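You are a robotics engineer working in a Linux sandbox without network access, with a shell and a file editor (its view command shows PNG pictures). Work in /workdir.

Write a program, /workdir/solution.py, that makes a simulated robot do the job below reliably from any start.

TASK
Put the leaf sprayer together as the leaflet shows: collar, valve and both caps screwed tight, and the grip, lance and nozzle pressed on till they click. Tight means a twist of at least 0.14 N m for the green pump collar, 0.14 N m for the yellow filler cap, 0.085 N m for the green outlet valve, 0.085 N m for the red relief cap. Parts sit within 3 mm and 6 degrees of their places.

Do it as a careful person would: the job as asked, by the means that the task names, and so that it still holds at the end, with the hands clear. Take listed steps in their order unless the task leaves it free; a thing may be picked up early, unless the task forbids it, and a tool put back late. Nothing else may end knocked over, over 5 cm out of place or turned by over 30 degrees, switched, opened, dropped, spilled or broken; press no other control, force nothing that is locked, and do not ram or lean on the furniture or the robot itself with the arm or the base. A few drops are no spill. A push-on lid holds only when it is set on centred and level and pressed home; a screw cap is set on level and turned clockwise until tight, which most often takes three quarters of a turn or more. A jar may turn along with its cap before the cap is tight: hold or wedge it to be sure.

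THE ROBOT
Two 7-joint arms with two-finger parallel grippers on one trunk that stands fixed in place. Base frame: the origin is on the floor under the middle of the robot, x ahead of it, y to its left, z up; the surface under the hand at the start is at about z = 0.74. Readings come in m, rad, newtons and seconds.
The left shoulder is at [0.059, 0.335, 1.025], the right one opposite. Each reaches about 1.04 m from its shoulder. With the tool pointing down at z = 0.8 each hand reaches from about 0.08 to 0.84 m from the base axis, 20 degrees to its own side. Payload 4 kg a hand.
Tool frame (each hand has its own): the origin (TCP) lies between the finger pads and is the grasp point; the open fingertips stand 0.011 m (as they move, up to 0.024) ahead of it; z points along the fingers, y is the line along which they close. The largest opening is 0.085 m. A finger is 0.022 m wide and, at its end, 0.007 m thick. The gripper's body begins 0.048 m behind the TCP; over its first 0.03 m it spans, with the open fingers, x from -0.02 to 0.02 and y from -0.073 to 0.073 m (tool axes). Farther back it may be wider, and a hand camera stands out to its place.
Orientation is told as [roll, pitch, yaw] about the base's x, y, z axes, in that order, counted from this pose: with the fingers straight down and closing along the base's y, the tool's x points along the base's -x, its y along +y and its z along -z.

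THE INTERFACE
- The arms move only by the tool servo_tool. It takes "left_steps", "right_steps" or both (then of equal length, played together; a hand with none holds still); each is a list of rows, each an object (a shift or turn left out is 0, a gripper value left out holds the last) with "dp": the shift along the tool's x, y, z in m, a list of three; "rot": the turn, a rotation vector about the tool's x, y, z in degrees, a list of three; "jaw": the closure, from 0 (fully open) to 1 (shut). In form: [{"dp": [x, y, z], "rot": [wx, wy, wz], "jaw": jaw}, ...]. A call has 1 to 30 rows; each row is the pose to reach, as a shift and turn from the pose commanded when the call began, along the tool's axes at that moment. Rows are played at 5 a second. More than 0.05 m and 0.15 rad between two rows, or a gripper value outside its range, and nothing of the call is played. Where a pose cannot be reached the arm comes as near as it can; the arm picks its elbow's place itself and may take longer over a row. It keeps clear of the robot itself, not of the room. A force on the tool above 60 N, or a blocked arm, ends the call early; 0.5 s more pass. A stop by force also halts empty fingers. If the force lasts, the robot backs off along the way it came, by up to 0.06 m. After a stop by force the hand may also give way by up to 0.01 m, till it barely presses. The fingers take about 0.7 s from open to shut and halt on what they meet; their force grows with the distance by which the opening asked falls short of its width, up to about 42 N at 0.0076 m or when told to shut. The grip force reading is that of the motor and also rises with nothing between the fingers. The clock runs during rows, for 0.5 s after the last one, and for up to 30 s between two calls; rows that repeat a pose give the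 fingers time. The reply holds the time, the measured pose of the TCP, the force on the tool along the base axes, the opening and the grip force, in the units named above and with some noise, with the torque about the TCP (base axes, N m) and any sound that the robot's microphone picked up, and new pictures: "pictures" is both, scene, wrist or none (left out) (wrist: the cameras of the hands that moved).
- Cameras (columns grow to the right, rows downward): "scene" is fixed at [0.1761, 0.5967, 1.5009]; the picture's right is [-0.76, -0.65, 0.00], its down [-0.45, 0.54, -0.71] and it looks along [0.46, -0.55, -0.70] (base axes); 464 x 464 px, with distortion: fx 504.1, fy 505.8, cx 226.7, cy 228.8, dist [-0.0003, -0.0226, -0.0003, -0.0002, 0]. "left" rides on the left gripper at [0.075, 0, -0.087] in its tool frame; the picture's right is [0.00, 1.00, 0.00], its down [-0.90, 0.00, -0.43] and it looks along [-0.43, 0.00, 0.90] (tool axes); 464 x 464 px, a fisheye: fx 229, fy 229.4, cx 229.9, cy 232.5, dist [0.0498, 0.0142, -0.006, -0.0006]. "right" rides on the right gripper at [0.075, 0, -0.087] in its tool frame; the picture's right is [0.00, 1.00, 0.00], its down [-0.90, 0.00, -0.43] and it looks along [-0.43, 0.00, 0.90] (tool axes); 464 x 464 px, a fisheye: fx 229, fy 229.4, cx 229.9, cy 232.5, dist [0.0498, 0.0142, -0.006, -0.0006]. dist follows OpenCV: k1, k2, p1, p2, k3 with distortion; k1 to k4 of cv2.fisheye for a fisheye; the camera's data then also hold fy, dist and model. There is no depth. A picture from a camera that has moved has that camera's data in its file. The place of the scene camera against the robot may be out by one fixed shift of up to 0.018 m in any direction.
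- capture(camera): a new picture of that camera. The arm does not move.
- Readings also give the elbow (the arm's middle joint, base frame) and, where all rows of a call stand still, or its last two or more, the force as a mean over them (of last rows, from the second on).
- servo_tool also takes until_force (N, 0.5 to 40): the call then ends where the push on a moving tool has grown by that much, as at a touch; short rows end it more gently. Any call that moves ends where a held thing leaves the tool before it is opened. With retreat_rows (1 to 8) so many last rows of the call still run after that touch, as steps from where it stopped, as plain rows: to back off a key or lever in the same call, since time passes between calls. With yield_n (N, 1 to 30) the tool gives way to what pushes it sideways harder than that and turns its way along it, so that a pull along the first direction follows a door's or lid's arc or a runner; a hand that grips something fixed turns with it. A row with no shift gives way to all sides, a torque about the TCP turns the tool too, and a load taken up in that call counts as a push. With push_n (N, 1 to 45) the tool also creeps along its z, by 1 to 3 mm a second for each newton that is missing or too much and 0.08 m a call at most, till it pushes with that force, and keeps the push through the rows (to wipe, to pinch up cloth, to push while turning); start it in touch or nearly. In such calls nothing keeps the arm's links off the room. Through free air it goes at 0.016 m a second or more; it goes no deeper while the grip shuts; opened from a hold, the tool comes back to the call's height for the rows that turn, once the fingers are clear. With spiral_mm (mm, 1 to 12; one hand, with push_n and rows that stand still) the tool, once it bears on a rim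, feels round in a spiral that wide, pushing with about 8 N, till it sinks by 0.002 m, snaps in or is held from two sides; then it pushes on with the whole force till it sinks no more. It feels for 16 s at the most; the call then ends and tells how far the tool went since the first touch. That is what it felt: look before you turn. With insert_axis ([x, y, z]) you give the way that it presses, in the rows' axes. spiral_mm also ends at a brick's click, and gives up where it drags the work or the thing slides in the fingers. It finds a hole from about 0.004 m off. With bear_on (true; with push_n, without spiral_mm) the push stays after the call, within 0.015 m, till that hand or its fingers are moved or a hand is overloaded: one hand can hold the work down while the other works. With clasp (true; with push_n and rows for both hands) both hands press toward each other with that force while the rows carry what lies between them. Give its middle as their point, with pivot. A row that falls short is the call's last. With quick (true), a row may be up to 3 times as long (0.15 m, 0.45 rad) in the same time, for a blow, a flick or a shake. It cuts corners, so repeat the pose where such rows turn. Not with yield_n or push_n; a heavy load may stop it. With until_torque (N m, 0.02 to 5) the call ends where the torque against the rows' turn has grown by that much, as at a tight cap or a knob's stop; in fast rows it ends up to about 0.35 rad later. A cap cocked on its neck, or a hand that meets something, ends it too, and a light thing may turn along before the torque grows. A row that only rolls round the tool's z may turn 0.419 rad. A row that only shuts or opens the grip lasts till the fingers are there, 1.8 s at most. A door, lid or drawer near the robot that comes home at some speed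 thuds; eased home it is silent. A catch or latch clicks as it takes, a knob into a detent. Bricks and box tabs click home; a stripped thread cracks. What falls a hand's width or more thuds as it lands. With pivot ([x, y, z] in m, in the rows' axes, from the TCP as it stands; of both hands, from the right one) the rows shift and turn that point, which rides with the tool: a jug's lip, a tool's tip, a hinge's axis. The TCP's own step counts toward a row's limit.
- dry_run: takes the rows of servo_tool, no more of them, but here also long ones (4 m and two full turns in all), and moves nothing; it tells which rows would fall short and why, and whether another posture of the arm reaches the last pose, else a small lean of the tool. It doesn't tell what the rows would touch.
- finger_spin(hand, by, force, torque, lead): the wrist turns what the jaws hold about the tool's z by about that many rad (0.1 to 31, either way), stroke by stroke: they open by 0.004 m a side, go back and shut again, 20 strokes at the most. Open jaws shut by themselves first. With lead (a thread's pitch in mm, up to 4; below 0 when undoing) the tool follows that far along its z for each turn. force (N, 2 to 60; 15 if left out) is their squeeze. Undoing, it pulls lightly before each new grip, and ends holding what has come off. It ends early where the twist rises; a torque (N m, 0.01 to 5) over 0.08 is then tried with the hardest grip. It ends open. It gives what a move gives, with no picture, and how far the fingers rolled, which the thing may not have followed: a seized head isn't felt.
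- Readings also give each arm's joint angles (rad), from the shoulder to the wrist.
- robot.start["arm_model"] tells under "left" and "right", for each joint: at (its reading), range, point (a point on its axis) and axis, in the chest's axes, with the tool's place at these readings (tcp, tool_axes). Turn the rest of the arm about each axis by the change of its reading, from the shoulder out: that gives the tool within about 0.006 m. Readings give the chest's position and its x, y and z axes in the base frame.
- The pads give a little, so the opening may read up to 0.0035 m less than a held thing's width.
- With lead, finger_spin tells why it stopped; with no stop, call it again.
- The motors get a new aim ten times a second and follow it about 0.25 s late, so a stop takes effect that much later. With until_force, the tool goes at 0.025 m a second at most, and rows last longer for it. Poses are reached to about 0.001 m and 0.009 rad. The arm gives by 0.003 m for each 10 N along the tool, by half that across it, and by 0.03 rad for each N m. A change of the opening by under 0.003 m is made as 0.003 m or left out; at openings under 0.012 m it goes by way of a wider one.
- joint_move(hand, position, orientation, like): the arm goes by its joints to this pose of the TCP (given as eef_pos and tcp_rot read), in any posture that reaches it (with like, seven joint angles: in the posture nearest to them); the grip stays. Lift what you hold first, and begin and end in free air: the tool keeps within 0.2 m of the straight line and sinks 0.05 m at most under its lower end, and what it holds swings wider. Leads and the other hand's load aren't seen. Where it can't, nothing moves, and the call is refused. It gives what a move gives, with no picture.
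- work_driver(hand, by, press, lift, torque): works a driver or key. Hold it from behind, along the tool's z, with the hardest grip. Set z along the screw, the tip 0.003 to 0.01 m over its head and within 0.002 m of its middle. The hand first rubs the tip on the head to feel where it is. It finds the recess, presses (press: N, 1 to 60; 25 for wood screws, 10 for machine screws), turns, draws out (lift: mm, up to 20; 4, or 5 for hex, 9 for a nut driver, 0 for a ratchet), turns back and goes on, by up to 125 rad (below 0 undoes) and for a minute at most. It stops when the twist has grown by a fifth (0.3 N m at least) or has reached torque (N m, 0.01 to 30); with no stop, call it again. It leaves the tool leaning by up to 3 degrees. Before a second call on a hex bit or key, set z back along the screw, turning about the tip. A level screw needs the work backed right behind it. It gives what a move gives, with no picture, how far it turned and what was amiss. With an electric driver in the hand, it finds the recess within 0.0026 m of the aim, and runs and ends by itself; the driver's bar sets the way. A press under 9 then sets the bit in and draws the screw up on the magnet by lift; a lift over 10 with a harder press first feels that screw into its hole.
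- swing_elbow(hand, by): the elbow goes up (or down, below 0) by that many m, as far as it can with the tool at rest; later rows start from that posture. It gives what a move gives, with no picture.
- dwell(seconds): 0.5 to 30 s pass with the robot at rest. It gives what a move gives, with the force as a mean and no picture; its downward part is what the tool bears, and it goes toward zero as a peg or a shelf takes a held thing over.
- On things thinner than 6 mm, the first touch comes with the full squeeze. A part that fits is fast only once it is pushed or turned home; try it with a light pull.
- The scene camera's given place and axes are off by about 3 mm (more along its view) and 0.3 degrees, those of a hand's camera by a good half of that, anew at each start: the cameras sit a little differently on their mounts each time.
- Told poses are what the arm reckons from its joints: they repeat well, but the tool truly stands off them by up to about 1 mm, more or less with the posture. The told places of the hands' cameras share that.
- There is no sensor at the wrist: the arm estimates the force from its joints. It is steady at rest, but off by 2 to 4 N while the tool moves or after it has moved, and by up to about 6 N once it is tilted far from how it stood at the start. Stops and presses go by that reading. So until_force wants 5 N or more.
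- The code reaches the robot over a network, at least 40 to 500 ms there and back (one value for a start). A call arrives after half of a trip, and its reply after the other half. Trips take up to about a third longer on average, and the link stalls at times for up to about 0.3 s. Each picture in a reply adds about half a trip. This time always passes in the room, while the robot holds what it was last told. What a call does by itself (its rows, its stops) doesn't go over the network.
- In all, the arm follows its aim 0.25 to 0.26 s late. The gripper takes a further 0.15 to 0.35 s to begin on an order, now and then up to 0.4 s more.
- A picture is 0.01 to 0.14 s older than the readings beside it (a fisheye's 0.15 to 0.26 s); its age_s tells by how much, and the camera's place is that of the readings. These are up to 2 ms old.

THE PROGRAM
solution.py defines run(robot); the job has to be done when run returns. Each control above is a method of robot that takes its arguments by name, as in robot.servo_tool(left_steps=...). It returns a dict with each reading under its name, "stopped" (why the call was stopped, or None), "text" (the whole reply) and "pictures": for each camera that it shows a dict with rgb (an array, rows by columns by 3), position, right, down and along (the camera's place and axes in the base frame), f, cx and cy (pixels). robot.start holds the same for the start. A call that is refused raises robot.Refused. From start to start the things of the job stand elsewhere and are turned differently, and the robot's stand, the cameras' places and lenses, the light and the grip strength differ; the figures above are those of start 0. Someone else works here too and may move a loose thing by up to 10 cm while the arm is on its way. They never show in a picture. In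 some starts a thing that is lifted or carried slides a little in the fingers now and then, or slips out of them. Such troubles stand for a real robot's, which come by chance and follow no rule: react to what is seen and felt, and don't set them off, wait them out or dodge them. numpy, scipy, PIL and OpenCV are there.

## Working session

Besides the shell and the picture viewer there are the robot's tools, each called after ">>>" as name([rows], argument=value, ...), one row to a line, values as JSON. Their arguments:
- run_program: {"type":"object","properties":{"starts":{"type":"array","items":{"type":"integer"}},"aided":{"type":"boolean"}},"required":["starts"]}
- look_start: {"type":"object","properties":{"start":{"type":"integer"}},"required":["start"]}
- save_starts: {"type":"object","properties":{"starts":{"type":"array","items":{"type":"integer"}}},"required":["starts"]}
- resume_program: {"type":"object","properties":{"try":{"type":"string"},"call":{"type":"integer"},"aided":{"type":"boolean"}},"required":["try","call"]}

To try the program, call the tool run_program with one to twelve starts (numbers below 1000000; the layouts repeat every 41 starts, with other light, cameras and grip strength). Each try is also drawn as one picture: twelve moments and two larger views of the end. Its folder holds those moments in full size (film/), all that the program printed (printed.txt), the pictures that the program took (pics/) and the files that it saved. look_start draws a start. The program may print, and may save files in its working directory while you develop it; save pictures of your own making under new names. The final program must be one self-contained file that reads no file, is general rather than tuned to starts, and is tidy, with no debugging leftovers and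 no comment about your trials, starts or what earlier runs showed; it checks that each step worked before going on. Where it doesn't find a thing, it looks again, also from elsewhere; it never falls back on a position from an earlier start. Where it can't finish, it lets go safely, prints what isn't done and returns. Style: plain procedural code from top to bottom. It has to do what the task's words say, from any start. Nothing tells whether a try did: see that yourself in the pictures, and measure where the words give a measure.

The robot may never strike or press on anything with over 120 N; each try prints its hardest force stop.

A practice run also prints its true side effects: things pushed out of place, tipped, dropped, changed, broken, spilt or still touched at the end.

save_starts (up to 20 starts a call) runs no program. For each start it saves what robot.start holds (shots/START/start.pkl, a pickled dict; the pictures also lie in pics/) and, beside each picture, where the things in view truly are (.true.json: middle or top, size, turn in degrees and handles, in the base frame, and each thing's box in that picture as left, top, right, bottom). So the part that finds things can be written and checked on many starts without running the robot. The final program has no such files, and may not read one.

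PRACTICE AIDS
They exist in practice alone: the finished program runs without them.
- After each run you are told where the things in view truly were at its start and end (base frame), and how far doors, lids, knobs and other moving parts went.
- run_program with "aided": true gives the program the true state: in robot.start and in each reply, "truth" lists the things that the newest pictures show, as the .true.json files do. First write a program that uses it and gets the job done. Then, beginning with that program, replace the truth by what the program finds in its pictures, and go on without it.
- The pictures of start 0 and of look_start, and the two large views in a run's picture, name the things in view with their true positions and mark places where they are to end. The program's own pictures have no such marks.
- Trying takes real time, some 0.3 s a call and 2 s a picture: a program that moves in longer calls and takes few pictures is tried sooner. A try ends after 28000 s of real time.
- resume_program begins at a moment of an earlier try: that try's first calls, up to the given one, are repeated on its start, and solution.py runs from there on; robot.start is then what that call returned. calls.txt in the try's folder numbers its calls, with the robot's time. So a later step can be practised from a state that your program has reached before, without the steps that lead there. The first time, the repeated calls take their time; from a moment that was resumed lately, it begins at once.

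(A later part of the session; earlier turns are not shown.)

```bash
cd /workdir; ls; wc -l src/*.py dev/log.py; cat src/a_const.py src/b_geom.py src/c_world.py
```

```text
dev
pics
runs
shots
solution.py
src
start0
   99 src/a_const.py
  206 src/b_geom.py
   72 src/c_world.py
  253 src/d_motion.py
  222 src/e_vision.py
  165 src/f_find.py
  156 src/g_look.py
  205 src/h_plan.py
  371 src/i_steps.py
   97 dev/log.py
 1846 total
"""Puts the leaf sprayer together as its leaflet shows.

Lengths are in mm and angles in degrees; only joint angles are in rad. A pose is a 4 x 4 matrix.
A part's own frame has its origin in the middle of its lower end and its z along its axis.
"""
import functools
from types import SimpleNamespace

import cv2
import numpy as np
from scipy import ndimage
from scipy.spatial.transform import Rotation

X, Y, Z = np.eye(3)
DOWNWARD = np.diag([-1.0, 1.0, -1.0, 1.0])
HANDS = ("left", "right")
NOTHING = np.zeros((0, 16))

SHOULDER = np.array([60.0, 330.0, 1025.0])
UPPER_ARM, FOREARM, WRIST_TO_TCP, REACH = 420.8, 314.3, 309.5, 718
JOINT_LIMITS = np.array([2.0, 2.1, 2.9, 2.45, 2.3, 1.95, 2.85])
JOINT_STIFFNESS = 1.16e6  # N mm per rad
FULL_OPENING = 85.2
CAMERA = np.array([75.0, 0.0, -87.0])

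TABLE_TOP, BOARD_TOP, TANK_HEIGHT = 740.0, 748.6, 95.0
HOVER = 16
THREAD_LEAD, FREE_TURN = 3, 700  # mm a turn; the degrees that a cap goes before it begins to bind
TANK_WEIGHT, TANK_HOLD = 3, 0.018  # N; the twist in N m that friction holds the tank against, for each N on it

# The stands on the board, from its middle: x, y, radius, height.
STANDS = [(70, 340, 13, 20), (60, 260, 19, 10), (60, 180, 21, 20), (100, -350, 13, 30),
          (-70, 335, 14, 14), (-110, 245, 15, 5), (-110, -305, 13, 10)]

# The tank's necks: x, y, and their turned sections as for the parts.
PUMP, FILLER, RELIEF, OUTLET = (0, 58), (0, -60), (-36, 0), (36, 0)
NECKS = {PUMP: [(95, 115, 21.5), (115, 122, 16.75)], FILLER: [(95, 113, 25)],
         RELIEF: [(95, 112, 9.5)], OUTLET: [(95, 112, 9.5)]}
BORES = {PUMP: (120.9, 14.3), FILLER: (111.9, 20.4), RELIEF: (109.6, 6.1), OUTLET: (109.6, 6.1)}

# The parts in the leaflet's order.
#   sections: turned sections (from z, to z, radius[, radius at the upper end]); colours: one for each section
#   holes: rims (z, radius) in the end faces
#   width, bands: the opening at which the fingers hold it, and the stretches of its axis where they may
#   neck, mouth, rest: where it goes, the height at which it meets its partner, the height at which it comes to rest
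#   drop: how far it may fall when it is let go; home: its height once it is screwed or pressed on
#   twist: the least twist in N m, for those that are screwed on
PARTS = {
    "seal": dict(sections=[(0, 8, 21.5)], colours=["coral"], holes=[(0, 17.5), (8, 17.5)],
                 width=8, bands=[(0, 8)], neck=PUMP, mouth=122, rest=115.2, drop=7.5),
    "barrel": dict(sections=[(0, 88, 13.75), (88, 96, 21)], colours=["black"] * 2, holes=[(96, 11.8)],
                   width=42, bands=[(88, 96)], neck=PUMP, mouth=123, rest=35.4, drop=6),
    "ball": dict(sections=[(0, 18.8, 9.4)], colours=["blue"], holes=[],
                 width=19, bands=[(5.4, 13.4)], neck=PUMP, mouth=131.4, rest=39, drop=91),
    "plunger": dict(sections=[(0, 11, 10.5), (11, 107, 4), (107, 109, 4, 2.5)], colours=["coral", None, None], holes=[],
                    width=8, bands=[(75, 107)], neck=PUMP, mouth=131.4, rest=57.9, drop=0),
    "collar": dict(sections=[(0, 33, 26.7)], colours=["green"], holes=[(0, 22), (33, 4.7)],
                   width=54, bands=[(0, 33)], neck=PUMP, mouth=167, rest=110.9, drop=1, home=104.9, twist=0.14),
    "grip": dict(sections=[(0, 14, 9.5), (14, 24, 20), (24, 29, 20, 15)], colours=["black"] * 3, holes=[],
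                 width=40, bands=[(14, 24)], neck=PUMP, mouth=167, rest=156, drop=0, home=154.9),
    "poppet": dict(sections=[(0, 18, 5.5), (18, 28, 9.5)], colours=["brass"] * 2, holes=[],
                   width=19, bands=[(18, 28)], neck=RELIEF, mouth=112, rest=93.4, drop=4),
    "strainer": dict(sections=[(0, 3, 18, 20), (3, 42, 20), (42, 52, 25)], colours=["white"] * 3, holes=[(52, 17.5)],
                     width=50, bands=[(42, 52)], neck=FILLER, mouth=113, rest=70.4, drop=5),
    "red cap": dict(sections=[(0, 28, 14.75)], colours=["red"], holes=[(0, 10.25), (28, 2)],
                    width=30, bands=[(0, 28)], neck=RELIEF, mouth=122, rest=106.4, drop=1, home=100.4, twist=0.085),
    "yellow cap": dict(sections=[(0, 27, 29.5)], colours=["yellow"], holes=[(0, 25.25)],
                       width=59, bands=[(0, 27)], neck=FILLER, mouth=123, rest=107, drop=1, home=100.9, twist=0.14),
    "dip tube": dict(sections=[(0, 80, 4.5), (80, 96, 5.6), (96, 106, 9.5)], colours=["white"] * 3, holes=[(106, 2.5)],
                     width=19, bands=[(96, 106)], neck=OUTLET, mouth=112, rest=15.4, drop=4),
    "valve": dict(sections=[(0, 20, 15), (20, 24, 15, 12.6), (24, 45, 12.6), (45, 59, 10.6)], colours=["green"] * 4,
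                  holes=[(0, 10.7), (59, 5.2)],
                  width=21, bands=[(45, 59)], neck=OUTLET, mouth=122, rest=105.9, drop=1, home=99.9, twist=0.085),
    "lance": dict(sections=[(0, 12, 4.75), (12, 29, 9), (29, 75, 4.5), (75, 89, 8)], colours=["brass"] * 4, holes=[(89, 5)],
                  width=16, bands=[(75, 89)], neck=OUTLET, mouth=159, rest=147.9, drop=0, home=146.9),
    "filter": dict(sections=[(0, 11, 4.3), (11, 19, 7.9)], colours=[None, "blue"], holes=[(19, 2)],
                   width=16, bands=[(11, 19)], neck=OUTLET, mouth=236, rest=224.9, drop=1),
    "nozzle": dict(sections=[(0, 32, 12), (32, 34, 12, 10)], colours=["orange"] * 2, holes=[(0, 8.5)],
                   width=24, bands=[(0, 32), (0, 17)], neck=OUTLET, mouth=244, rest=230.6, drop=0, home=225),
}

# The nozzle's spout points along its x: the height of the spout's axis, and its sections.
SPOUT_HEIGHT, SPOUT = 26, [(10, 21, 6.5), (21, 26, 6.5, 3)]

# Colours by hue, saturation and value against the tank's white: a shade has the colour where all terms are above 0.
COLOURS = {
    "red": lambda h, s, v: [(h + 14) / 5, (13 - h) / 4, (s - 0.33) / 0.1, (v - 0.1) / 0.1],
    "coral": lambda h, s, v: [(h - 4) / 4, (21 - h) / 4, (s + 0.3 * v - 0.74) / 0.1, (v - 0.12) / 0.1],
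    "orange": lambda h, s, v: [(h - 11) / 4, (31 - h) / 4, (s + 0.45 * v - h / 100 - 0.73) / 0.1, (v - 0.15) / 0.1],
    "brass": lambda h, s, v: [(h - 27) / 4, (72 - h) / 5, (v - 0.1) / 0.1, (s - 0.13) / 0.1,
                              np.maximum((s + 0.3 * v - 0.83) / 0.1, np.minimum((h - 44) / 4, (v - 0.9) / 0.1))],
    "yellow": lambda h, s, v: [(h + 20 * s - 48) / 4, (58 - h) / 5, (s + 0.3 * v - 0.73) / 0.1, (v - 0.15) / 0.1],
    "green": lambda h, s, v: [(h - 65) / 15, (170 - h) / 15, (s - 0.15) / 0.1, (v - 0.04) / 0.05],
    "blue": lambda h, s, v: [(h - 200) / 10, (262 - h) / 10, (s - 0.18) / 0.1, (v - 0.12) / 0.1],
    "black": lambda h, s, v: [(np.maximum(0.55 - 0.58 * s, 0.22) - v) / 0.1],
    "white": lambda h, s, v: [(0.52 - s - 0.33 * np.minimum(v, 1)) / 0.1, (v - 0.33) / 0.1],
}

state = SimpleNamespace()


# ---------------------------------------------------------------- geometry

def unit(v):
    return v / np.sqrt(np.square(v).sum(-1, keepdims=True) + 1e-24)


def pose(p=(0, 0, 0), R=np.eye(3)):
    T = np.eye(4)
    T[:3, :3], T[:3, 3] = R, p
    return T


def turn(axis, degrees):
    """A pose that turns about an axis through the origin."""
    return pose(R=cv2.Rodrigues(np.radians(np.multiply(axis, degrees)))[0])


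def inverse(T):
    return pose(-T[:3, 3] @ T[:3, :3], T[:3, :3].T)


def carry(T, points):
    return np.asarray(points, float) @ T[:3, :3].T + T[:3, 3]


def shifted(T, by):
    return pose(T[:3, 3] + by, T[:3, :3])


def nudged(T, step):
    """T shifted by step[:3] (mm) and turned about its own origin by step[3:] (degrees)."""
    return pose(T[:3, 3] + step[:3], turn(step[3:6], 1)[:3, :3] @ T[:3, :3])


def swung(T, point, degrees):
    """T turned about the upright line through the point."""
    return pose(point) @ turn(Z, degrees) @ pose(-point) @ T


def angle(a, b):
    return np.degrees(np.arccos(np.clip(np.dot(a, b), -1, 1)))


def gap(A, B):
    """Distance (mm) and angle (degrees) between two poses."""
    return np.linalg.norm(A[:3, 3] - B[:3, 3]), angle(1, (np.sum(A[:3, :3] * B[:3, :3]) - 1) / 2)


def heading(v):
    return np.degrees(np.arctan2(v[1], v[0]))


def wrapped(degrees):
    return (degrees + 180) % 360 - 180


def line(A, B, step=40, bend=8):
    """Poses on the straight way from A to B, without A."""
    far, bent = gap(A, B)
    n = int(max(far / step, bent / bend)) + 1
    whole = np.r_[B[:3, 3] - A[:3, 3], Rotation.from_matrix(B[:3, :3] @ A[:3, :3].T).as_rotvec(degrees=True)]
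    return [nudged(A, whole * k / n) for k in range(1, n + 1)]


# A solid is a row: its pose (3 x 4), its three half sizes, and 1 for a cylinder or 0 for a box.

def box(x0, x1, y0, y1, z0, z1, cylinder=0):
    low, high = np.array([x0, y0, z0], float), np.array([x1, y1, z1], float)
    return np.r_[pose((low + high) / 2)[:3].ravel(), abs(high - low) / 2, cylinder]


def cylinder(r, z0, z1, x=0, y=0):
    return box(x - r, x + r, y - r, y + r, z0, z1, 1)


def placed(T, solids):
    solids = np.array(solids, float).reshape(-1, 16)
    frames = T[:3, :3] @ solids[:, :12].reshape(-1, 3, 4)
    frames[:, :, 3] += T[:3, 3]
    return np.c_[frames.reshape(-1, 12), solids[:, 12:]]


def within(solids, points):
    """The points in the frame of each solid."""
    frames = solids[:, :12].reshape(-1, 3, 4)
    return (points - frames[:, None, :, 3]) @ frames[:, :, :3]


def distances(solids, points):
    """Signed distance from each solid to each point."""
    p = abs(within(solids, points))
    curved = solids[:, 15] > 0
    p[curved, :, 0] = np.hypot(p[curved, :, 0], p[curved, :, 1])
    p[curved, :, 1] = 0
    p -= solids[:, None, 12:15]
    return np.linalg.norm(np.maximum(p, 0), axis=2) + np.minimum(p.max(2), 0)


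def clearance(solids, points, enough=25):
    """The least distance between the solids and the points, counted up to enough."""
    groups = np.resize(points, (len(points) // 24 + 1, 24, 3))
    centres = groups.mean(1)
    near = distances(solids, centres) < np.sqrt(np.square(groups - centres[:, None]).sum(2).max(1)) + enough
    return min(enough, distances(solids[near.any(1)], groups[near.any(0)].reshape(-1, 3)).min()) if near.any() else enough


def hidden(solids, eye, points, grow=0.0):
    """Which of the points lie behind a solid as seen from the eye."""
    if len(solids) > 8 and len(points):
        centre = points.mean(0)
        spread = np.linalg.norm(points - centre, axis=1).max()
        along = np.linspace(eye, centre, 16)
        room = np.linspace(0, spread, 16) + np.linalg.norm(centre - eye) / 30 + abs(grow) * 2
        solids = solids[(distances(solids, along) < room).any(1)]
    o = within(solids, eye[None])
    d = within(solids, points) - o + 1e-9
    half = solids[:, None, 12:15] + grow
    a, b = (-half - o) / d, (half - o) / d
    a, b = np.minimum(a, b).T, np.maximum(a, b).T
    enter, leave = np.maximum(np.maximum(a[0], a[1]), a[2]).T, np.minimum(np.minimum(b[0], b[1]), b[2]).T
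    dd = d[..., 0] ** 2 + d[..., 1] ** 2
    middle = -(o[..., 0] * d[..., 0] + o[..., 1] * d[..., 1]) / dd
    spread = middle ** 2 - (o[..., 0] ** 2 + o[..., 1] ** 2 - half[..., 0] ** 2) / dd
    spread = np.where(solids[:, 15:] > 0, np.sqrt(np.maximum(spread, 0)), np.inf)
    enter, leave = np.maximum(enter, middle - spread), np.minimum(leave, middle + spread)
    return ((enter < leave) & (enter < 1) & (leave > 0)).any(0)


def skin(solids, spacing, grow=0):
    """Points that cover the surface of the solids."""
    points = []
    for s in solids:
        axes = [np.linspace(-h, h, int(2 * h / spacing) + 2) for h in s[12:15] + grow]
        p = np.stack(np.meshgrid(*axes), -1).reshape(-1, 3)
        p = p[(abs(p) > s[12:15] + grow - 1e-6).any(1)]
        if s[15]:
            p[:, :2] = unit(p[:, :2]) * abs(p[:, :2]).max(1, keepdims=True)
        points.append(carry(s[:12].reshape(3, 4), p))
    return np.vstack(points)


# ---------------------------------------------------------------- the hand and the arm

def tip(width):
    """How far the fingertips stand ahead of the TCP at this opening."""
    return np.sqrt(57.5 ** 2 - (width / 2 - 5.5) ** 2) - 33


def link(y0, z0, y1, z1, half_thickness, half_width):
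    length = np.hypot(y1 - y0, z1 - z0)
    T = pose((0, y0, z0)) @ turn(X, np.degrees(np.arctan2(y0 - y1, z1 - z0)))
    return placed(T, box(-half_width, half_width, -half_thickness, half_thickness, -3, length + 3))[0]


@functools.lru_cache(None)
def hand_shape(width):
    """The hand at this opening in its tool frame: the solids, and points on their skin."""
    y, z = width / 2, tip(width)
    finger = [box(-11, 11, y, y + 7.5, z - 38, z), box(-8, 8, y + 7, y + 13.5, z - 38, z - 6)]
    links = [link(y + 9, z - 34, y + 25, z - 50, 6, 13), link(y + 25, z - 50, 59 + width / 20, -64 - width / 4, 6, 13),
             link(y + 7, z - 45, 13, -77, 5, 19), link(59 + width / 20, -64 - width / 4, 30, -84, 6, 13)]
    finger, links = [np.vstack([s, placed(turn(Z, 180), s)]) for s in (finger, links)]
    body = np.array([box(-20, 20, -22, 22, -70, -48), box(-32, 32, -40, 40, -100, -66), cylinder(40, -160, -96),
                     cylinder(46, -330, -160), box(-58, -30, -19, 19, -123, -83), box(35, 84, -46, 46, -166, -128)])
    camera = np.array([box(60, 97, -18, 18, -118, -81)])
    points = np.vstack([skin(finger, 5), skin(links, 9, 1), skin(body[:1], 9), skin(body[1:], 15, 4), skin(camera, 10, 4)])
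    return np.vstack([finger, links, body]), points


def mirrored(hand, T):
    """The right arm is the mirror image of the left one."""
    return T * np.outer([1, -1, 1, 1], [1, -1, 1, 1]) if hand == "right" else T


def posture(hand, T, like=None, beyond=0):
    """Joint angles, elbow up, that put the tool at T, or None. With like: the nearest ones, whatever the limits.

    The limits leave some room in reserve; beyond tells what share of it may be used.
    """
    T = mirrored(hand, T)
    w = T[:3, 3] - WRIST_TO_TCP * T[:3, 2] - SHOULDER
    far = np.linalg.norm(w)
    if like is None and not 290 - 10 * beyond < far < REACH + 12 * beyond:
        return None
    q1 = -np.arctan2(w[1], w[0])
    q4 = np.arccos(np.clip((far ** 2 - UPPER_ARM ** 2 - FOREARM ** 2) / (2 * UPPER_ARM * FOREARM), -1, 1))
    q2 = np.arccos(w[2] / far) - np.arctan2(FOREARM * np.sin(q4), UPPER_ARM + FOREARM * np.cos(q4))
    c, s, cp, sp = np.cos(q1), np.sin(q1), np.cos(q2 + q4), np.sin(q2 + q4)
    M = np.array([[cp * c, -cp * s, -sp], [s, c, 0], [sp * c, -sp * s, cp]]) @ T[:3, :3]
    found = []
    for bend in (1, -1):
        q5, q7 = np.arctan2(bend * M[1, 2], bend * M[0, 2]), np.arctan2(-bend * M[2, 1], bend * M[2, 0])
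        q = np.array([q1, q2, 0, q4, q5, bend * np.arccos(np.clip(M[2, 2], -1, 1)), q7])
        if like is not None:
            found.append(q + 2 * np.pi * np.round((like - q) / (2 * np.pi)))
        elif (abs(q) < JOINT_LIMITS + 0.12 * beyond).all():
            return q
    return min(found, key=lambda q: abs(q - like).sum(), default=None)


def tool_pose(hand, q):
    q = np.degrees(q)
    T = pose(SHOULDER) @ turn(Z, -q[0]) @ turn(Y, q[1]) @ pose(UPPER_ARM * Z) @ turn(Z, q[2]) @ turn(Y, q[3])
    return mirrored(hand, T @ pose(FOREARM * Z) @ turn(Z, q[4]) @ turn(Y, q[5]) @ turn(Z, q[6] + 180) @ pose(WRIST_TO_TCP * Z))


# ---------------------------------------------------------------- what stands on the table

def height(name):
    return PARTS[name]["sections"][-1][1]


def middle(name, T):
    return carry(T, height(name) / 2 * Z)


def spun_like(name, T, like):
    """The pose T of a part; a round one is turned about its axis to be as near as it can to the pose like."""
    return T if name == "nozzle" else T @ turn(Z, heading(T[:3, :3].T @ like[:3, 0]))


def turned_pieces(name):
    """The frame, the section and the colour of each turned piece of a part."""
    pieces = [(np.eye(4), s, colour or "plain") for s, colour in zip(PARTS[name]["sections"], PARTS[name]["colours"])]
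    return pieces + [(pose(SPOUT_HEIGHT * Z) @ turn(Y, 90), s, "orange") for s in SPOUT if name == "nozzle"]


@functools.lru_cache(None)
def part_solids(name):
    if name == "seal":
        return np.vstack([placed(turn(Z, a), box(17.5, 21.3, -3, 3, 0, 8)) for a in range(0, 360, 15)])
    return np.vstack([placed(frame, cylinder((s[2] + s[-1]) / 2, s[0], s[1])) for frame, s, _ in turned_pieces(name)])


@functools.lru_cache(None)
def part_skin(name):
    return skin(part_solids(name), 6)


def tank_solids(skip=None):
    """The tank with all that is on it so far, in its own frame."""
    solids = [box(-60, 60, -100, 100, 0, TANK_HEIGHT), box(-8, 8, -152, -100, 24, 88)]
    solids += [cylinder(r, z0, z1, *neck) for neck, sections in NECKS.items() for z0, z1, r in sections]
    return np.vstack(solids + [placed(T, part_solids(name)) for name, T in state.mounted.items() if name != skip])


def screens(name):
    """What may hide this part from a camera: the leaflet, the stands, the tank and the other parts."""
    leaflet = placed(pose((178, 0, -9)) @ turn(Y, 28), box(0, 60, 25, 495, -20, 315))
    fixed = np.vstack([leaflet] + [cylinder(r, 0, h, x, y) for x, y, r, h in STANDS])
    others = [placed(T, part_solids(n)) for n, T in state.loose.items() if n != name]
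    return np.vstack([placed(state.board, fixed), placed(state.tank, tank_solids(name))] + others)


def obstacles(skip=None):
    """All that the hands keep clear of. Till the tank is found, that is the whole space where it may stand."""
    table = box(200, 1200, -1200, 1200, 600, TABLE_TOP)
    if state.tank is None:
        return np.array([table, box(400, 900, -600, 600, 600, TABLE_TOP + 140), box(770, 1100, -100, 600, 600, 1020)])
    return np.vstack([table, placed(state.board, box(-150, 150, -400, 400, -20, 0)), screens(skip)])


def floor_under(point):
    """The height of the table, the board or the tank's top at this place."""
    if (abs(carry(inverse(state.tank), point)[:2]) < [60, 100]).all():
        return BOARD_TOP + TANK_HEIGHT
    return BOARD_TOP if (abs(carry(inverse(state.board), point)[:2]) < [150, 400]).all() else TABLE_TOP


def floors_near(point, radius=12):
    return [floor_under(point + radius * d) for d in (X, -X, Y, -Y)]


def on_neck(name, z):
    """The pose in the tank's frame of a part that stands on its neck at this height."""
    return pose((*PARTS[name]["neck"], z)) @ turn(Z, 180)
```

```bash
cd /workdir; cat src/i_steps.py
```

```text
# ---------------------------------------------------------------- handling the parts

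def holds(hand, name):
    """Whether the fingers stand as far apart as the part is wide."""
    return -4.2 < opening(hand) - grip_width(name) < 1.8


def let_go(hand, extra=8):
    """Opens the fingers a little and backs away."""
    state.held.pop(hand, None)
    set_jaws(hand, opening(hand) + extra)
    glide(hand, backed(state.aim[hand], 45), step=20)


def take(name, plan):
    """Measures a loose part from nearby, grips it and lifts it."""
    hand, before = plan.hand, state.loose[name]
    travel(hand, backed(before @ plan.grasp, 45), plan.width)
    if not look_closely(name, photograph(hand)):
        search_round(name, middle(name, before))
        raise Trouble("the %s was not where it had been" % name)
    tool = state.loose[name] @ plan.grasp
    far, bent = gap(before @ plan.grasp, tool)
    if far > 8 or bent > 10 or crowding(name, tool, plan.width, obstacles(name), NOTHING) is None:
        raise Trouble("the %s lies otherwise than it seemed" % name)
    if feel(hand, backed(tool, 36), tool) > 2.5:
        glide(hand, backed(tool, 45))
        raise Trouble("the fingers met something on their way to the %s" % name)
    set_jaws(hand, 0)
    if not holds(hand, name):
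        let_go(hand, max(plan.width - opening(hand), 8))
        raise Trouble("the fingers missed the %s" % name)
    state.held[hand] = name, inverse(plan.grasp)
    del state.loose[name]
    glide(hand, shifted(state.aim[hand], 35 * Z), step=15)


def check_hold(hand):
    """Looks how the part sits in the fingers. Gives the picture."""
    picture, name = photograph(hand), state.held[hand][0]
    if not holds(hand, name):
        raise Trouble("the %s has slipped" % name)
    look_in_hand(hand, picture)
    return picture


def tool_for(hand, T):
    """The tool's pose that brings the held part to T; a round part may keep its turn about its axis."""
    name, H = state.held[hand]
    return spun_like(name, T, state.aim[hand] @ H) @ inverse(H)


def bring(hand, targets):
    """Carries the held part to above the best of the targets. Gives the part's pose at that, and a picture."""
    name = state.held[hand][0]
    for attempt in range(3):
        place = plan_place(hand, targets)
        if place is None:
            raise Trouble("the %s cannot be set down in this grasp" % name)
        before = state.held[hand][1]
        travel(hand, shifted(place.tool, place.target.rise * Z))
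        picture = check_hold(hand)
        far, bent = gap(inverse(before), inverse(state.held[hand][1]))
        if far < 2.5 and bent < 4:
            break
    return place.target.pose @ turn(Z, place.spin), picture


def set_down(hand, targets):
    """Puts the held part down at one of the targets and looks how it has come to rest."""
    name = state.held[hand][0]
    target = bring(hand, targets)[0]
    feel(hand, tool_for(hand, shifted(target, -Z)), step=2.5)
    state.loose[name] = measured(hand) @ state.held[hand][1]
    let_go(hand)
    state.album = []
    if not look_closely(name, photograph(hand)):
        search_round(name, middle(name, state.loose[name]))


def put_away(hand):
    """Frees a hand after a mishap: what is still between its fingers is lowered onto a clear spot till it touches."""
    name = state.held[hand][0]
    try:
        place = opening(hand) > 2 and (plan_place(hand, stopovers(name, False)) or plan_place(hand, stopovers(name, True)))
        if place:
            travel(hand, shifted(place.tool, 40 * Z))
            feel(hand, shifted(place.tool, -Z))
    finally:
        state.lost[name] = middle(name, measured(hand) @ state.held[hand][1])
        let_go(hand)


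def fetch(name):
    """Takes a part in a grasp that suits its place, setting it down on the way where that is needed. Gives the hand."""
    for attempt in range(3):
        if name not in state.loose and not search_round(name, state.lost.get(name, carry(state.board, -150 * X))):
            raise Trouble("the %s is not to be seen" % name)
        plan = plan_move(name, neck_targets(name))
        if plan:
            take(name, plan)
            return plan.hand
        for targets in (stopovers(name, False), stopovers(name, True)):
            plan = plan_move(name, targets)
            if plan:
                break
        else:
            state.lost[name] = middle(name, state.loose.pop(name))
            raise Trouble("no hand can take the %s" % name)
        take(name, plan)
        set_down(plan.hand, targets)
    raise Trouble("no grasp suits the %s" % name)


# ---------------------------------------------------------------- setting the parts on

def held_height(hand):
    """The height above the tank's bottom of the held part's lower end."""
    return (inverse(state.tank) @ measured(hand) @ state.held[hand][1])[2, 3]


def way_in(name):
    """The poses through which a part goes onto its neck, in the tank's frame. The collar first meets the leaning rod."""
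    part = PARTS[name]
    low = part["rest"] + (part["drop"] if name == "ball" else -6)
    if name != "collar":
        return [on_neck(name, z) for z in (part["mouth"] + 3, max(part["mouth"] - 5, low), low)]
    rod = carry(state.mounted["plunger"], height("plunger") * Z)
    aside = (rod - on_neck(name, 0)[:3, 3]) * [1, 1, 0]
    return [shifted(on_neck(name, z), share * aside)
            for z, share in ((part["mouth"] + 3, 1), (rod[2] - 24, 1), (rod[2] - 32, 1), (rod[2] - 33, 0), (low, 0))]


def lower(hand, way, offset):
    """Lowers the held part along what is left of the way till it meets something: slowly where it enters."""
    poses, before = [], state.aim[hand]
    for T in way:
        if T[2, 3] < held_height(hand):
            tool = shifted(tool_for(hand, state.tank @ T), offset)
            poses, before = poses + line(before, tool, 2 if poses and gap(before, tool)[0] < 16 else 4.5), tool
    play(hand, poses, until_force=7)
    return held_height(hand)


def feel_for_hole(hand):
    """Bears lightly on a rim and goes round in a widening spiral. Gives the shift at which the part sank, or None."""
    touch, along = measured(hand), np.sqrt(np.arange(28) / 27)[:, None]
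    spiral = 3.2 * along * (np.cos(15 * along) * X + np.sin(15 * along) * Y)
    for shifts in np.split(spiral, 7):
        play(hand, [pushing(hand, shifted(touch, by), 6) for by in shifts])
        if measured(hand)[2, 3] < touch[2, 3] - 2.5:
            return shifts[-2]
    play(hand, [touch])
    return None


def insert(hand, name):
    """Sets the held part on its neck, and feels by how deep it goes whether it is in."""
    part, state.clicked = PARTS[name], False
    lowest, highest = part["rest"] - 4.5, part["rest"] + max(part["drop"], 1) + 2
    for attempt in range(3):
        if not track_tank(bring(hand, neck_targets(name))[1]):
            relocate_tank([hand])
            bring(hand, neck_targets(name))
        offset = 0 * X
        for rim in range(3):
            depth = lower(hand, way_in(name), offset)
            if state.clicked or lowest < depth < highest:
                return
            shift = feel_for_hole(hand) if depth > lowest and rim < 2 else None
            if shift is None:
                break
            offset = offset + shift
        glide(hand, shifted(state.aim[hand], max(part["mouth"] + 8 - held_height(hand), 5) * Z))
    if name == "plunger" and depth < lowest:
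        take_back("ball")
    raise Trouble("the %s does not come to its seat" % name)


def ease_off(hand):
    """Takes the push off a tool that bears on something."""
    way = line(state.aim[hand], measured(hand), 6)
    play(hand, way + way[-1:])


def press(hand):
    """Pushes straight down from where the tool stands, harder and harder till a click is heard."""
    for newtons in (16, 26, 36):
        if not state.clicked:
            way = line(state.aim[hand], pushing(hand, measured(hand), newtons), 3)
            play(hand, way + way[-1:] * 2)
    ease_off(hand)
    return state.clicked


def take_back(name):
    """Notes that a part is not on its neck after all."""
    state.lost[name] = middle(name, state.tank @ state.mounted.pop(name))


def sits(name, picture):
    """Looks whether a part sits on its neck: in the picture, and then from the side where that leaves a doubt."""
    pictures = [picture if track_tank(picture) else relocate_tank()]
    top = carry(state.tank @ state.mounted[name], (height(name) - 8) * Z)
    for look in range(3):
        if look:
            pictures += view(top, 55, unlike=pictures, slope=45)
        if name == "ball" or name != "plunger" and look_at_seat(name, pictures):
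            return True
    return name == "plunger" and look_at_rod(pictures[-2:])


def check_seat(name, picture):
    """A part that was felt to go in, but is not seen on its neck and is found lying about, counts as loose again."""
    if sits(name, picture):
        return
    seat = state.mounted[name]
    take_back(name)
    if search_round(name, state.lost[name]):
        raise Trouble("the %s does not sit right" % name)
    state.mounted[name] = seat


# ---------------------------------------------------------------- screwing

def wind(hand, tool, axis, degrees, newtons):
    """Bears down on the gripped cap and turns it clockwise. Gives the tool's new pose."""
    goal = pushing(hand, tool, newtons)
    if gap(goal, state.aim[hand])[0] > 2:
        play(hand, line(state.aim[hand], goal, 5) + [goal])
    way = [shifted(swung(tool, axis, -by), -by / 360 * THREAD_LEAD * Z)
           for by in np.linspace(0, degrees, int(np.ceil(degrees / 8)) + 1)[1:]]
    if not play(hand, [pushing(hand, T, newtons) for T in way + way[-1:]]):
        raise Trouble("the hand was stopped as it turned")
    return way[-1]


def tank_follows(hand, axis, degrees):
    """By how many degrees the tank has turned along with a cap."""
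    before = state.tank
    if not track_tank(photograph(hand), [swung(before, axis, -by) for by in np.arange(min(degrees, 8), degrees + 1, 8)]):
        raise Trouble("the tank is not where it was")
    return wrapped(heading(before[:3, 0]) - heading(state.tank[:3, 0]))


def stroke(name, plan, tool):
    """Grips the cap and turns it as far as the hand goes. True if it is tight then.

    The hand bears down meanwhile, so that friction holds the tank against twice the twist that is asked for.
    The cap is tight where the tank, so held, begins to turn along; that is watched for in small steps.
    """
    part, hand, axis, left = PARTS[name], plan.hand, (tool @ inverse(plan.grasp))[:3, 3], plan.span
    set_jaws(hand, 0)
    try:
        if not holds(hand, name):
            raise Trouble("the fingers missed the %s" % name)
        while left >= 4:
            degrees = min(left, np.clip(FREE_TURN - state.turned[name], 4, 110))
            tool = wind(hand, tool, axis, degrees, 2 * part["twist"] / TANK_HOLD - TANK_WEIGHT)
            followed = tank_follows(hand, axis, degrees)
            state.turned[name] += degrees - followed
            state.mounted[name][2, 3] = max(part["rest"] - state.turned[name] / 360 * THREAD_LEAD, part["home"])
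            if followed > 0.55 * degrees and left < plan.span:
                return True
            left -= degrees
        return False
    finally:
        ease_off(hand)
        set_jaws(hand, grip_width(name) + 9)
        settle(hand)


def screw(name):
    """Turns a cap clockwise, stroke by stroke, till it is tight."""
    plan = plan_stroke(name)
    if plan is None:
        raise Trouble("no hand can turn the %s" % name)
    hand = plan.hand

    def first_pose():
        return state.tank @ on_neck(name, state.mounted[name][2, 3]) @ turn(Z, plan.yaw) @ plan.grasp

    travel(hand, backed(first_pose(), 40), grip_width(name) + 9)
    for count in range(1000 // plan.span + 1):
        expected = first_pose()
        if not track_tank(photograph(hand)) or gap(expected, first_pose())[0] > (3.5 if count else 8):
            raise Trouble("the tank is not where it was")
        tool = first_pose()
        if feel(hand, *[backed(tool, 32)][count:], tool) > 2.5:
            raise Trouble("the fingers met something on their way to the %s" % name)
        if stroke(name, plan, tool):
            state.tight.add(name)
            glide(hand, backed(state.aim[hand], 40))
            return
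        end = state.aim[hand]
        axis, back = (end @ inverse(plan.grasp))[:3, 3], (heading(tool[:3, 1]) - heading(end[:3, 1])) % 360
        way = [swung(end, axis, by) for by in np.linspace(0, back, int(back / 8.2) + 2)[1:]]
        play(hand, way + way[-1:])
        settle(hand)
    raise Trouble("the %s does not get tight" % name)


# ---------------------------------------------------------------- the job

def is_pressed(name):
    return "home" in PARTS[name] and "twist" not in PARTS[name]


def mount(name):
    """One step of the leaflet."""
    part = PARTS[name]
    if name not in state.mounted:
        hand = fetch(name)
        insert(hand, name)
        if is_pressed(name) and not press(hand):
            raise Trouble("the %s does not click" % name)
        state.mounted[name], state.turned[name] = on_neck(name, part["home" if is_pressed(name) else "rest"]), 0
        if name == "collar":
            state.mounted["plunger"] = on_neck("plunger", PARTS["plunger"]["rest"])
        let_go(hand)
        if not is_pressed(name):
            check_seat(name, photograph(hand))
    if "twist" in part:
        screw(name)


def recover(name):
    """After a step has gone wrong: frees the hands, and looks at the tank and at the loose part that lies under this one."""
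    for hand in list(state.held):
        put_away(hand)
    picture = relocate_tank()
    below = [n for n in state.mounted if PARTS[n]["neck"] == PARTS[name]["neck"]]
    if below and "home" not in PARTS[below[-1]]:
        check_seat(below[-1], picture)


def begin(robot):
    state.robot, state.reading, state.clicked, state.at_work = robot, robot.start, False, None
    state.aim, state.mount = {hand: measured(hand) for hand in HANDS}, {hand: np.eye(4) for hand in HANDS}
    state.held, state.loose, state.lost, state.mounted, state.turned, state.white = {}, {}, {}, {}, {}, {}
    state.tank, state.board, state.album, state.tight = None, None, [], set()


def to_do():
    return [name for name, part in PARTS.items() if name not in (state.tight if "twist" in part else state.mounted)]


def attempt(step, *arguments):
    """Runs a step, and tells whether it went through."""
    try:
        step(*arguments)
    except Trouble as trouble:
        print("Trouble:", trouble)
        return False
    return True


def run(robot):
    begin(robot)
    if attempt(survey) or attempt(survey):
        tries = dict.fromkeys(PARTS, 0)
        while to_do() and tries[to_do()[0]] < 7:
            name = to_do()[0]
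            tries[name] += 1
            if not attempt(mount, name):
                attempt(recover, name)
    for hand in HANDS:
        attempt(park, hand)
    print("Not done: " + ", ".join(to_do()) if to_do() else "The sprayer is put together.")
```

```bash
cd /workdir; cat dev/log.py; cat dev/show.sh
```

```text
# ---- development logging
import pickle, time, traceback, copy, os
np.set_printoptions(suppress=True, precision=1, linewidth=200)
TRUE={'seal':'pump seal','barrel':'pump barrel','ball':'valve ball','plunger':'pump plunger','collar':'green pump collar','grip':'black pump grip','poppet':'relief poppet','strainer':'filler strainer','red cap':'red relief cap','yellow cap':'yellow filler cap','dip tube':'dip tube','valve':'green outlet valve','lance':'brass lance','filter':'nozzle filter','nozzle':'orange nozzle'}
D=SimpleNamespace(f=None,n=0,pic=0,truth={},depth=0,step='')
def L(*a):
    if D.f is None: D.f=open('log.txt','a')
    D.f.write('%6.1f '%state.reading['time']+' '*D.depth+' '.join(str(x) for x in a)+'\n'); D.f.flush()
def snapshot(): return {k:v for k,v in vars(state).items() if k not in('robot','album','reading')}|{'reading':{k:v for k,v in state.reading.items() if k not in('pictures',)}}
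class Spy:
    def __init__(s,r): s.r=r; s.Refused=r.Refused; s.start=r.start
    def __getattr__(s,c):
        def call(**k):
            r=getattr(s.r,c)(**k); D.n+=1
            if r.get('truth'): D.truth={t['name']:t for t in r['truth']}
            if c=='capture': return r
            h=k.get('hand') or ('left' if 'left_steps' in k else 'right' if 'right_steps' in k else state.at_work or 'left')
            old,state.reading=state.reading,r; T=measured(h)
            p=carry(inverse(state.tank),T[:3,3]) if state.tank is not None else T[:3,3]
            L('#%d'%D.n,c[:5],h[0],len(k.get(h+'_steps',[])),{a:b for a,b in k.items() if a.startswith(('until','push','spir'))} or '','p',p,'sl %.0f yaw %.1f'%(slant(T),heading(T[:3,1])),'F',force(h),'Tz %.2f'%r[h+'_ft_torque'][2],'w %.1f'%opening(h),'q',joints(h)[[1,2,5,6]],
              'HEARD %s'%r['heard'] if r.get('heard') else '','STOP '+r['stopped'][:150] if r['stopped'] else '')
            if r['stopped']: open('stops.txt','a').write('#%d %s\n'%(D.n,r['text']))
            return r
        return call
def tdiff(name,T):
    t=D.truth.get(TRUE[name])
    if not t or T is None: return ''
    return 'err %s tilt %.0f/%d'%(carry(T,[7*(name=='nozzle'),0,height(name)/2])-np.array(t['centre'])*1000,angle(T[:3,2],Z),t['tilt'])+(' yaw %.0f/%d'%(heading(T[:3,0]),t['yaw']) if name=='nozzle' else '')
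def ttank():
    t=D.truth.get('sprayer tank')
    return t and pose([t['centre'][0]*1000,t['centre'][1]*1000,BOARD_TOP])@turn(Z,t['yaw']+90)@pose((0,25.5,0))
def tseat(name):
    t=D.truth.get(TRUE[name]); K=ttank()
    return '' if not t or K is None else 'TRUE seat %s tilt %d relyaw %d'%(carry(inverse(K),np.array(t['centre'])*1000)-[*PARTS[name]['neck'],height(name)/2],t['tilt'],rel(name)[0])
def rel(name):
    t,k=D.truth.get(TRUE[name]),D.truth.get('sprayer tank')
    return t and k and (wrapped(t['yaw']-k['yaw']),k['yaw'],round(t['centre'][2]*1000-BOARD_TOP-height(name)/2,1))
def wrap(fn,after=None,enter=False):
    f=globals()[fn]
    def g(*a,**k):
        if enter: L('>',fn,*[x for x in a if isinstance(x,(str,int,float))]); D.depth+=1
        t=time.process_time()
        try: r=f(*a,**k)
        except Trouble as e: L('TROUBLE in',fn,e); raise
        finally: D.depth-=enter
        if after: L(fn,after(r,*a),'cpu %.1f'%(time.process_time()-t))
        return r
    globals()[fn]=g
_dev=developed
def developed(hand,shot):
    p=_dev(hand,shot); D.pic+=1; p.id=D.pic; os.makedirs('snap',exist_ok=True)
    pickle.dump(dict(snapshot(),picture=dict(vars(p),rgb=np.uint8(p.rgb)),truth=D.truth,step=D.step),open('snap/%03d.pkl'%D.pic,'wb')); L('picture',D.pic); return p
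_sup=support
def support(*a): D.sup=_sup(*a); return D.sup
def _tank(r,*a):
    K=ttank(); return '%s sup %.2f at %s %.1f'%(r,D.sup,state.tank[:3,3],heading(state.tank[:3,0]))+('' if K is None else ' err %s %.1f'%(state.tank[:3,3]-K[:3,3],wrapped(heading(state.tank[:3,0])-heading(K[:3,0]))))
wrap('track_tank',_tank)
wrap('look_closely',lambda r,n,p:'%s sup %.2f %s'%(r,D.sup,tdiff(n,state.loose[n])))
_lih=look_in_hand
def look_in_hand(h,p):
    n,H=state.held[h]; r=_lih(h,p); H2=state.held[h][1]; c=(tip(grip_width(n))-6)*Z; M=H2@inverse(H)
    L('look_in_hand','sup %.2f'%support({n:np.eye(4)},measured(h)@H2,[p],NOTHING),'moved',carry(M,c)-c,Rotation.from_matrix(M[:3,:3]).as_rotvec(degrees=True),tdiff(n,measured(h)@H2),'| before',tdiff(n,measured(h)@H)); return r
wrap('look_at_rod',lambda r,p:'%s sup %.2f top %s %s'%(r,D.sup,carry(state.mounted['plunger'],109*Z),tdiff('plunger',state.tank@state.mounted['plunger'])))
_fit=fit
def fit(*a,**k): D.fit=_fit(*a,**k); return D.fit
wrap('look_at_seat',lambda r,n,p:'%s %s tilt %.1f sup %.2f %s'%(r,(inverse(state.tank@state.mounted[n])@D.fit)[:3,3],angle(D.fit[:3,2],Z),D.sup,tseat(n)))
wrap('feel_for_hole',lambda r,h:r,True)
wrap('search_parts',lambda r,ns,p:'missing %s'%[n for n in ns if n not in state.loose])
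wrap('plan_move',lambda r,n,t:r and '%s slant %.0f lean %.0f w %d'%(r.hand,slant(state.loose[n]@r.grasp),slant(r.grasp),r.width))
wrap('plan_stroke',lambda r,n:r and '%s lean %.0f yaw %d span %d'%(r.hand,slant(r.grasp),r.yaw,r.span))
wrap('tank_follows',lambda r,*a:'%.1f turned %.0f rel %s'%(r,state.turned[D.step]+a[2],rel(D.step)))
wrap('lower',lambda r,*a:'z %.1f'%r)
wrap('calibrate',lambda r,h:'%s %s white %s'%(state.mount[h][:3,3],Rotation.from_matrix(state.mount[h][:3,:3]).as_rotvec(degrees=True)*10,state.white[h]))
for fn in 'survey take insert set_down screw stroke check_seat search_round recover put_away park find_tank relocate_tank'.split(): wrap(fn,enter=True)
wrap('press',lambda r,*a:r,True)
wrap('travel')
_mount=mount
def mount(name):
    D.step=name; os.makedirs('snap',exist_ok=True); k=0
    while os.path.exists('snap/step_%s_%d.pkl'%(name,k)): k+=1
    pickle.dump(dict(snapshot(),call=D.n),open('snap/step_%s_%d.pkl'%(name,k),'wb')); L('=== MOUNT',name,'call',D.n); _mount(name)
_run=run
def run(robot):
    t=time.time()
    try:
        _run(Spy(robot))
        if D.truth:
            seen={}; ps=[]
            for k in range(3): ps+=view(carry(state.tank,150*Z),170,unlike=ps,slope=35); seen.update(D.truth)
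            D.truth=seen
            for n in state.mounted: L('FINAL',n,tseat(n))
            L('FINAL tank',rel('tank' if 0 else 'collar'))
            for h in HANDS: park(h)
    except Exception: L(traceback.format_exc()); print(traceback.format_exc()[-600:])
    L('END real %.0f cpu %.0f'%(time.time()-t,time.process_time()))
#!/bin/bash
# show.sh run from to [grep-out]
grep -vE '^ *[0-9.]+ +(picture|> )' runs/$1/log.txt | sed -n "/$2/,/$3/p" | sed "s/stopped in row/row/; s/ ([a-z]* hand): the force on the tool changed.*/ FORCE/; s/ ([a-z]* hand): the torque grew.*/ TORQUE/; s/np.float64//g; s/ cpu 0\.[0-9]//; s/ q \[[^]]*\]//; s/ servo//; s/{'until_\([a-z]\)[a-z]*': \([0-9.]\{1,4\}\)[0-9]*}/u\1\2/; s/  */ /g; s/\[ /[/g" | cut -c1-210
```

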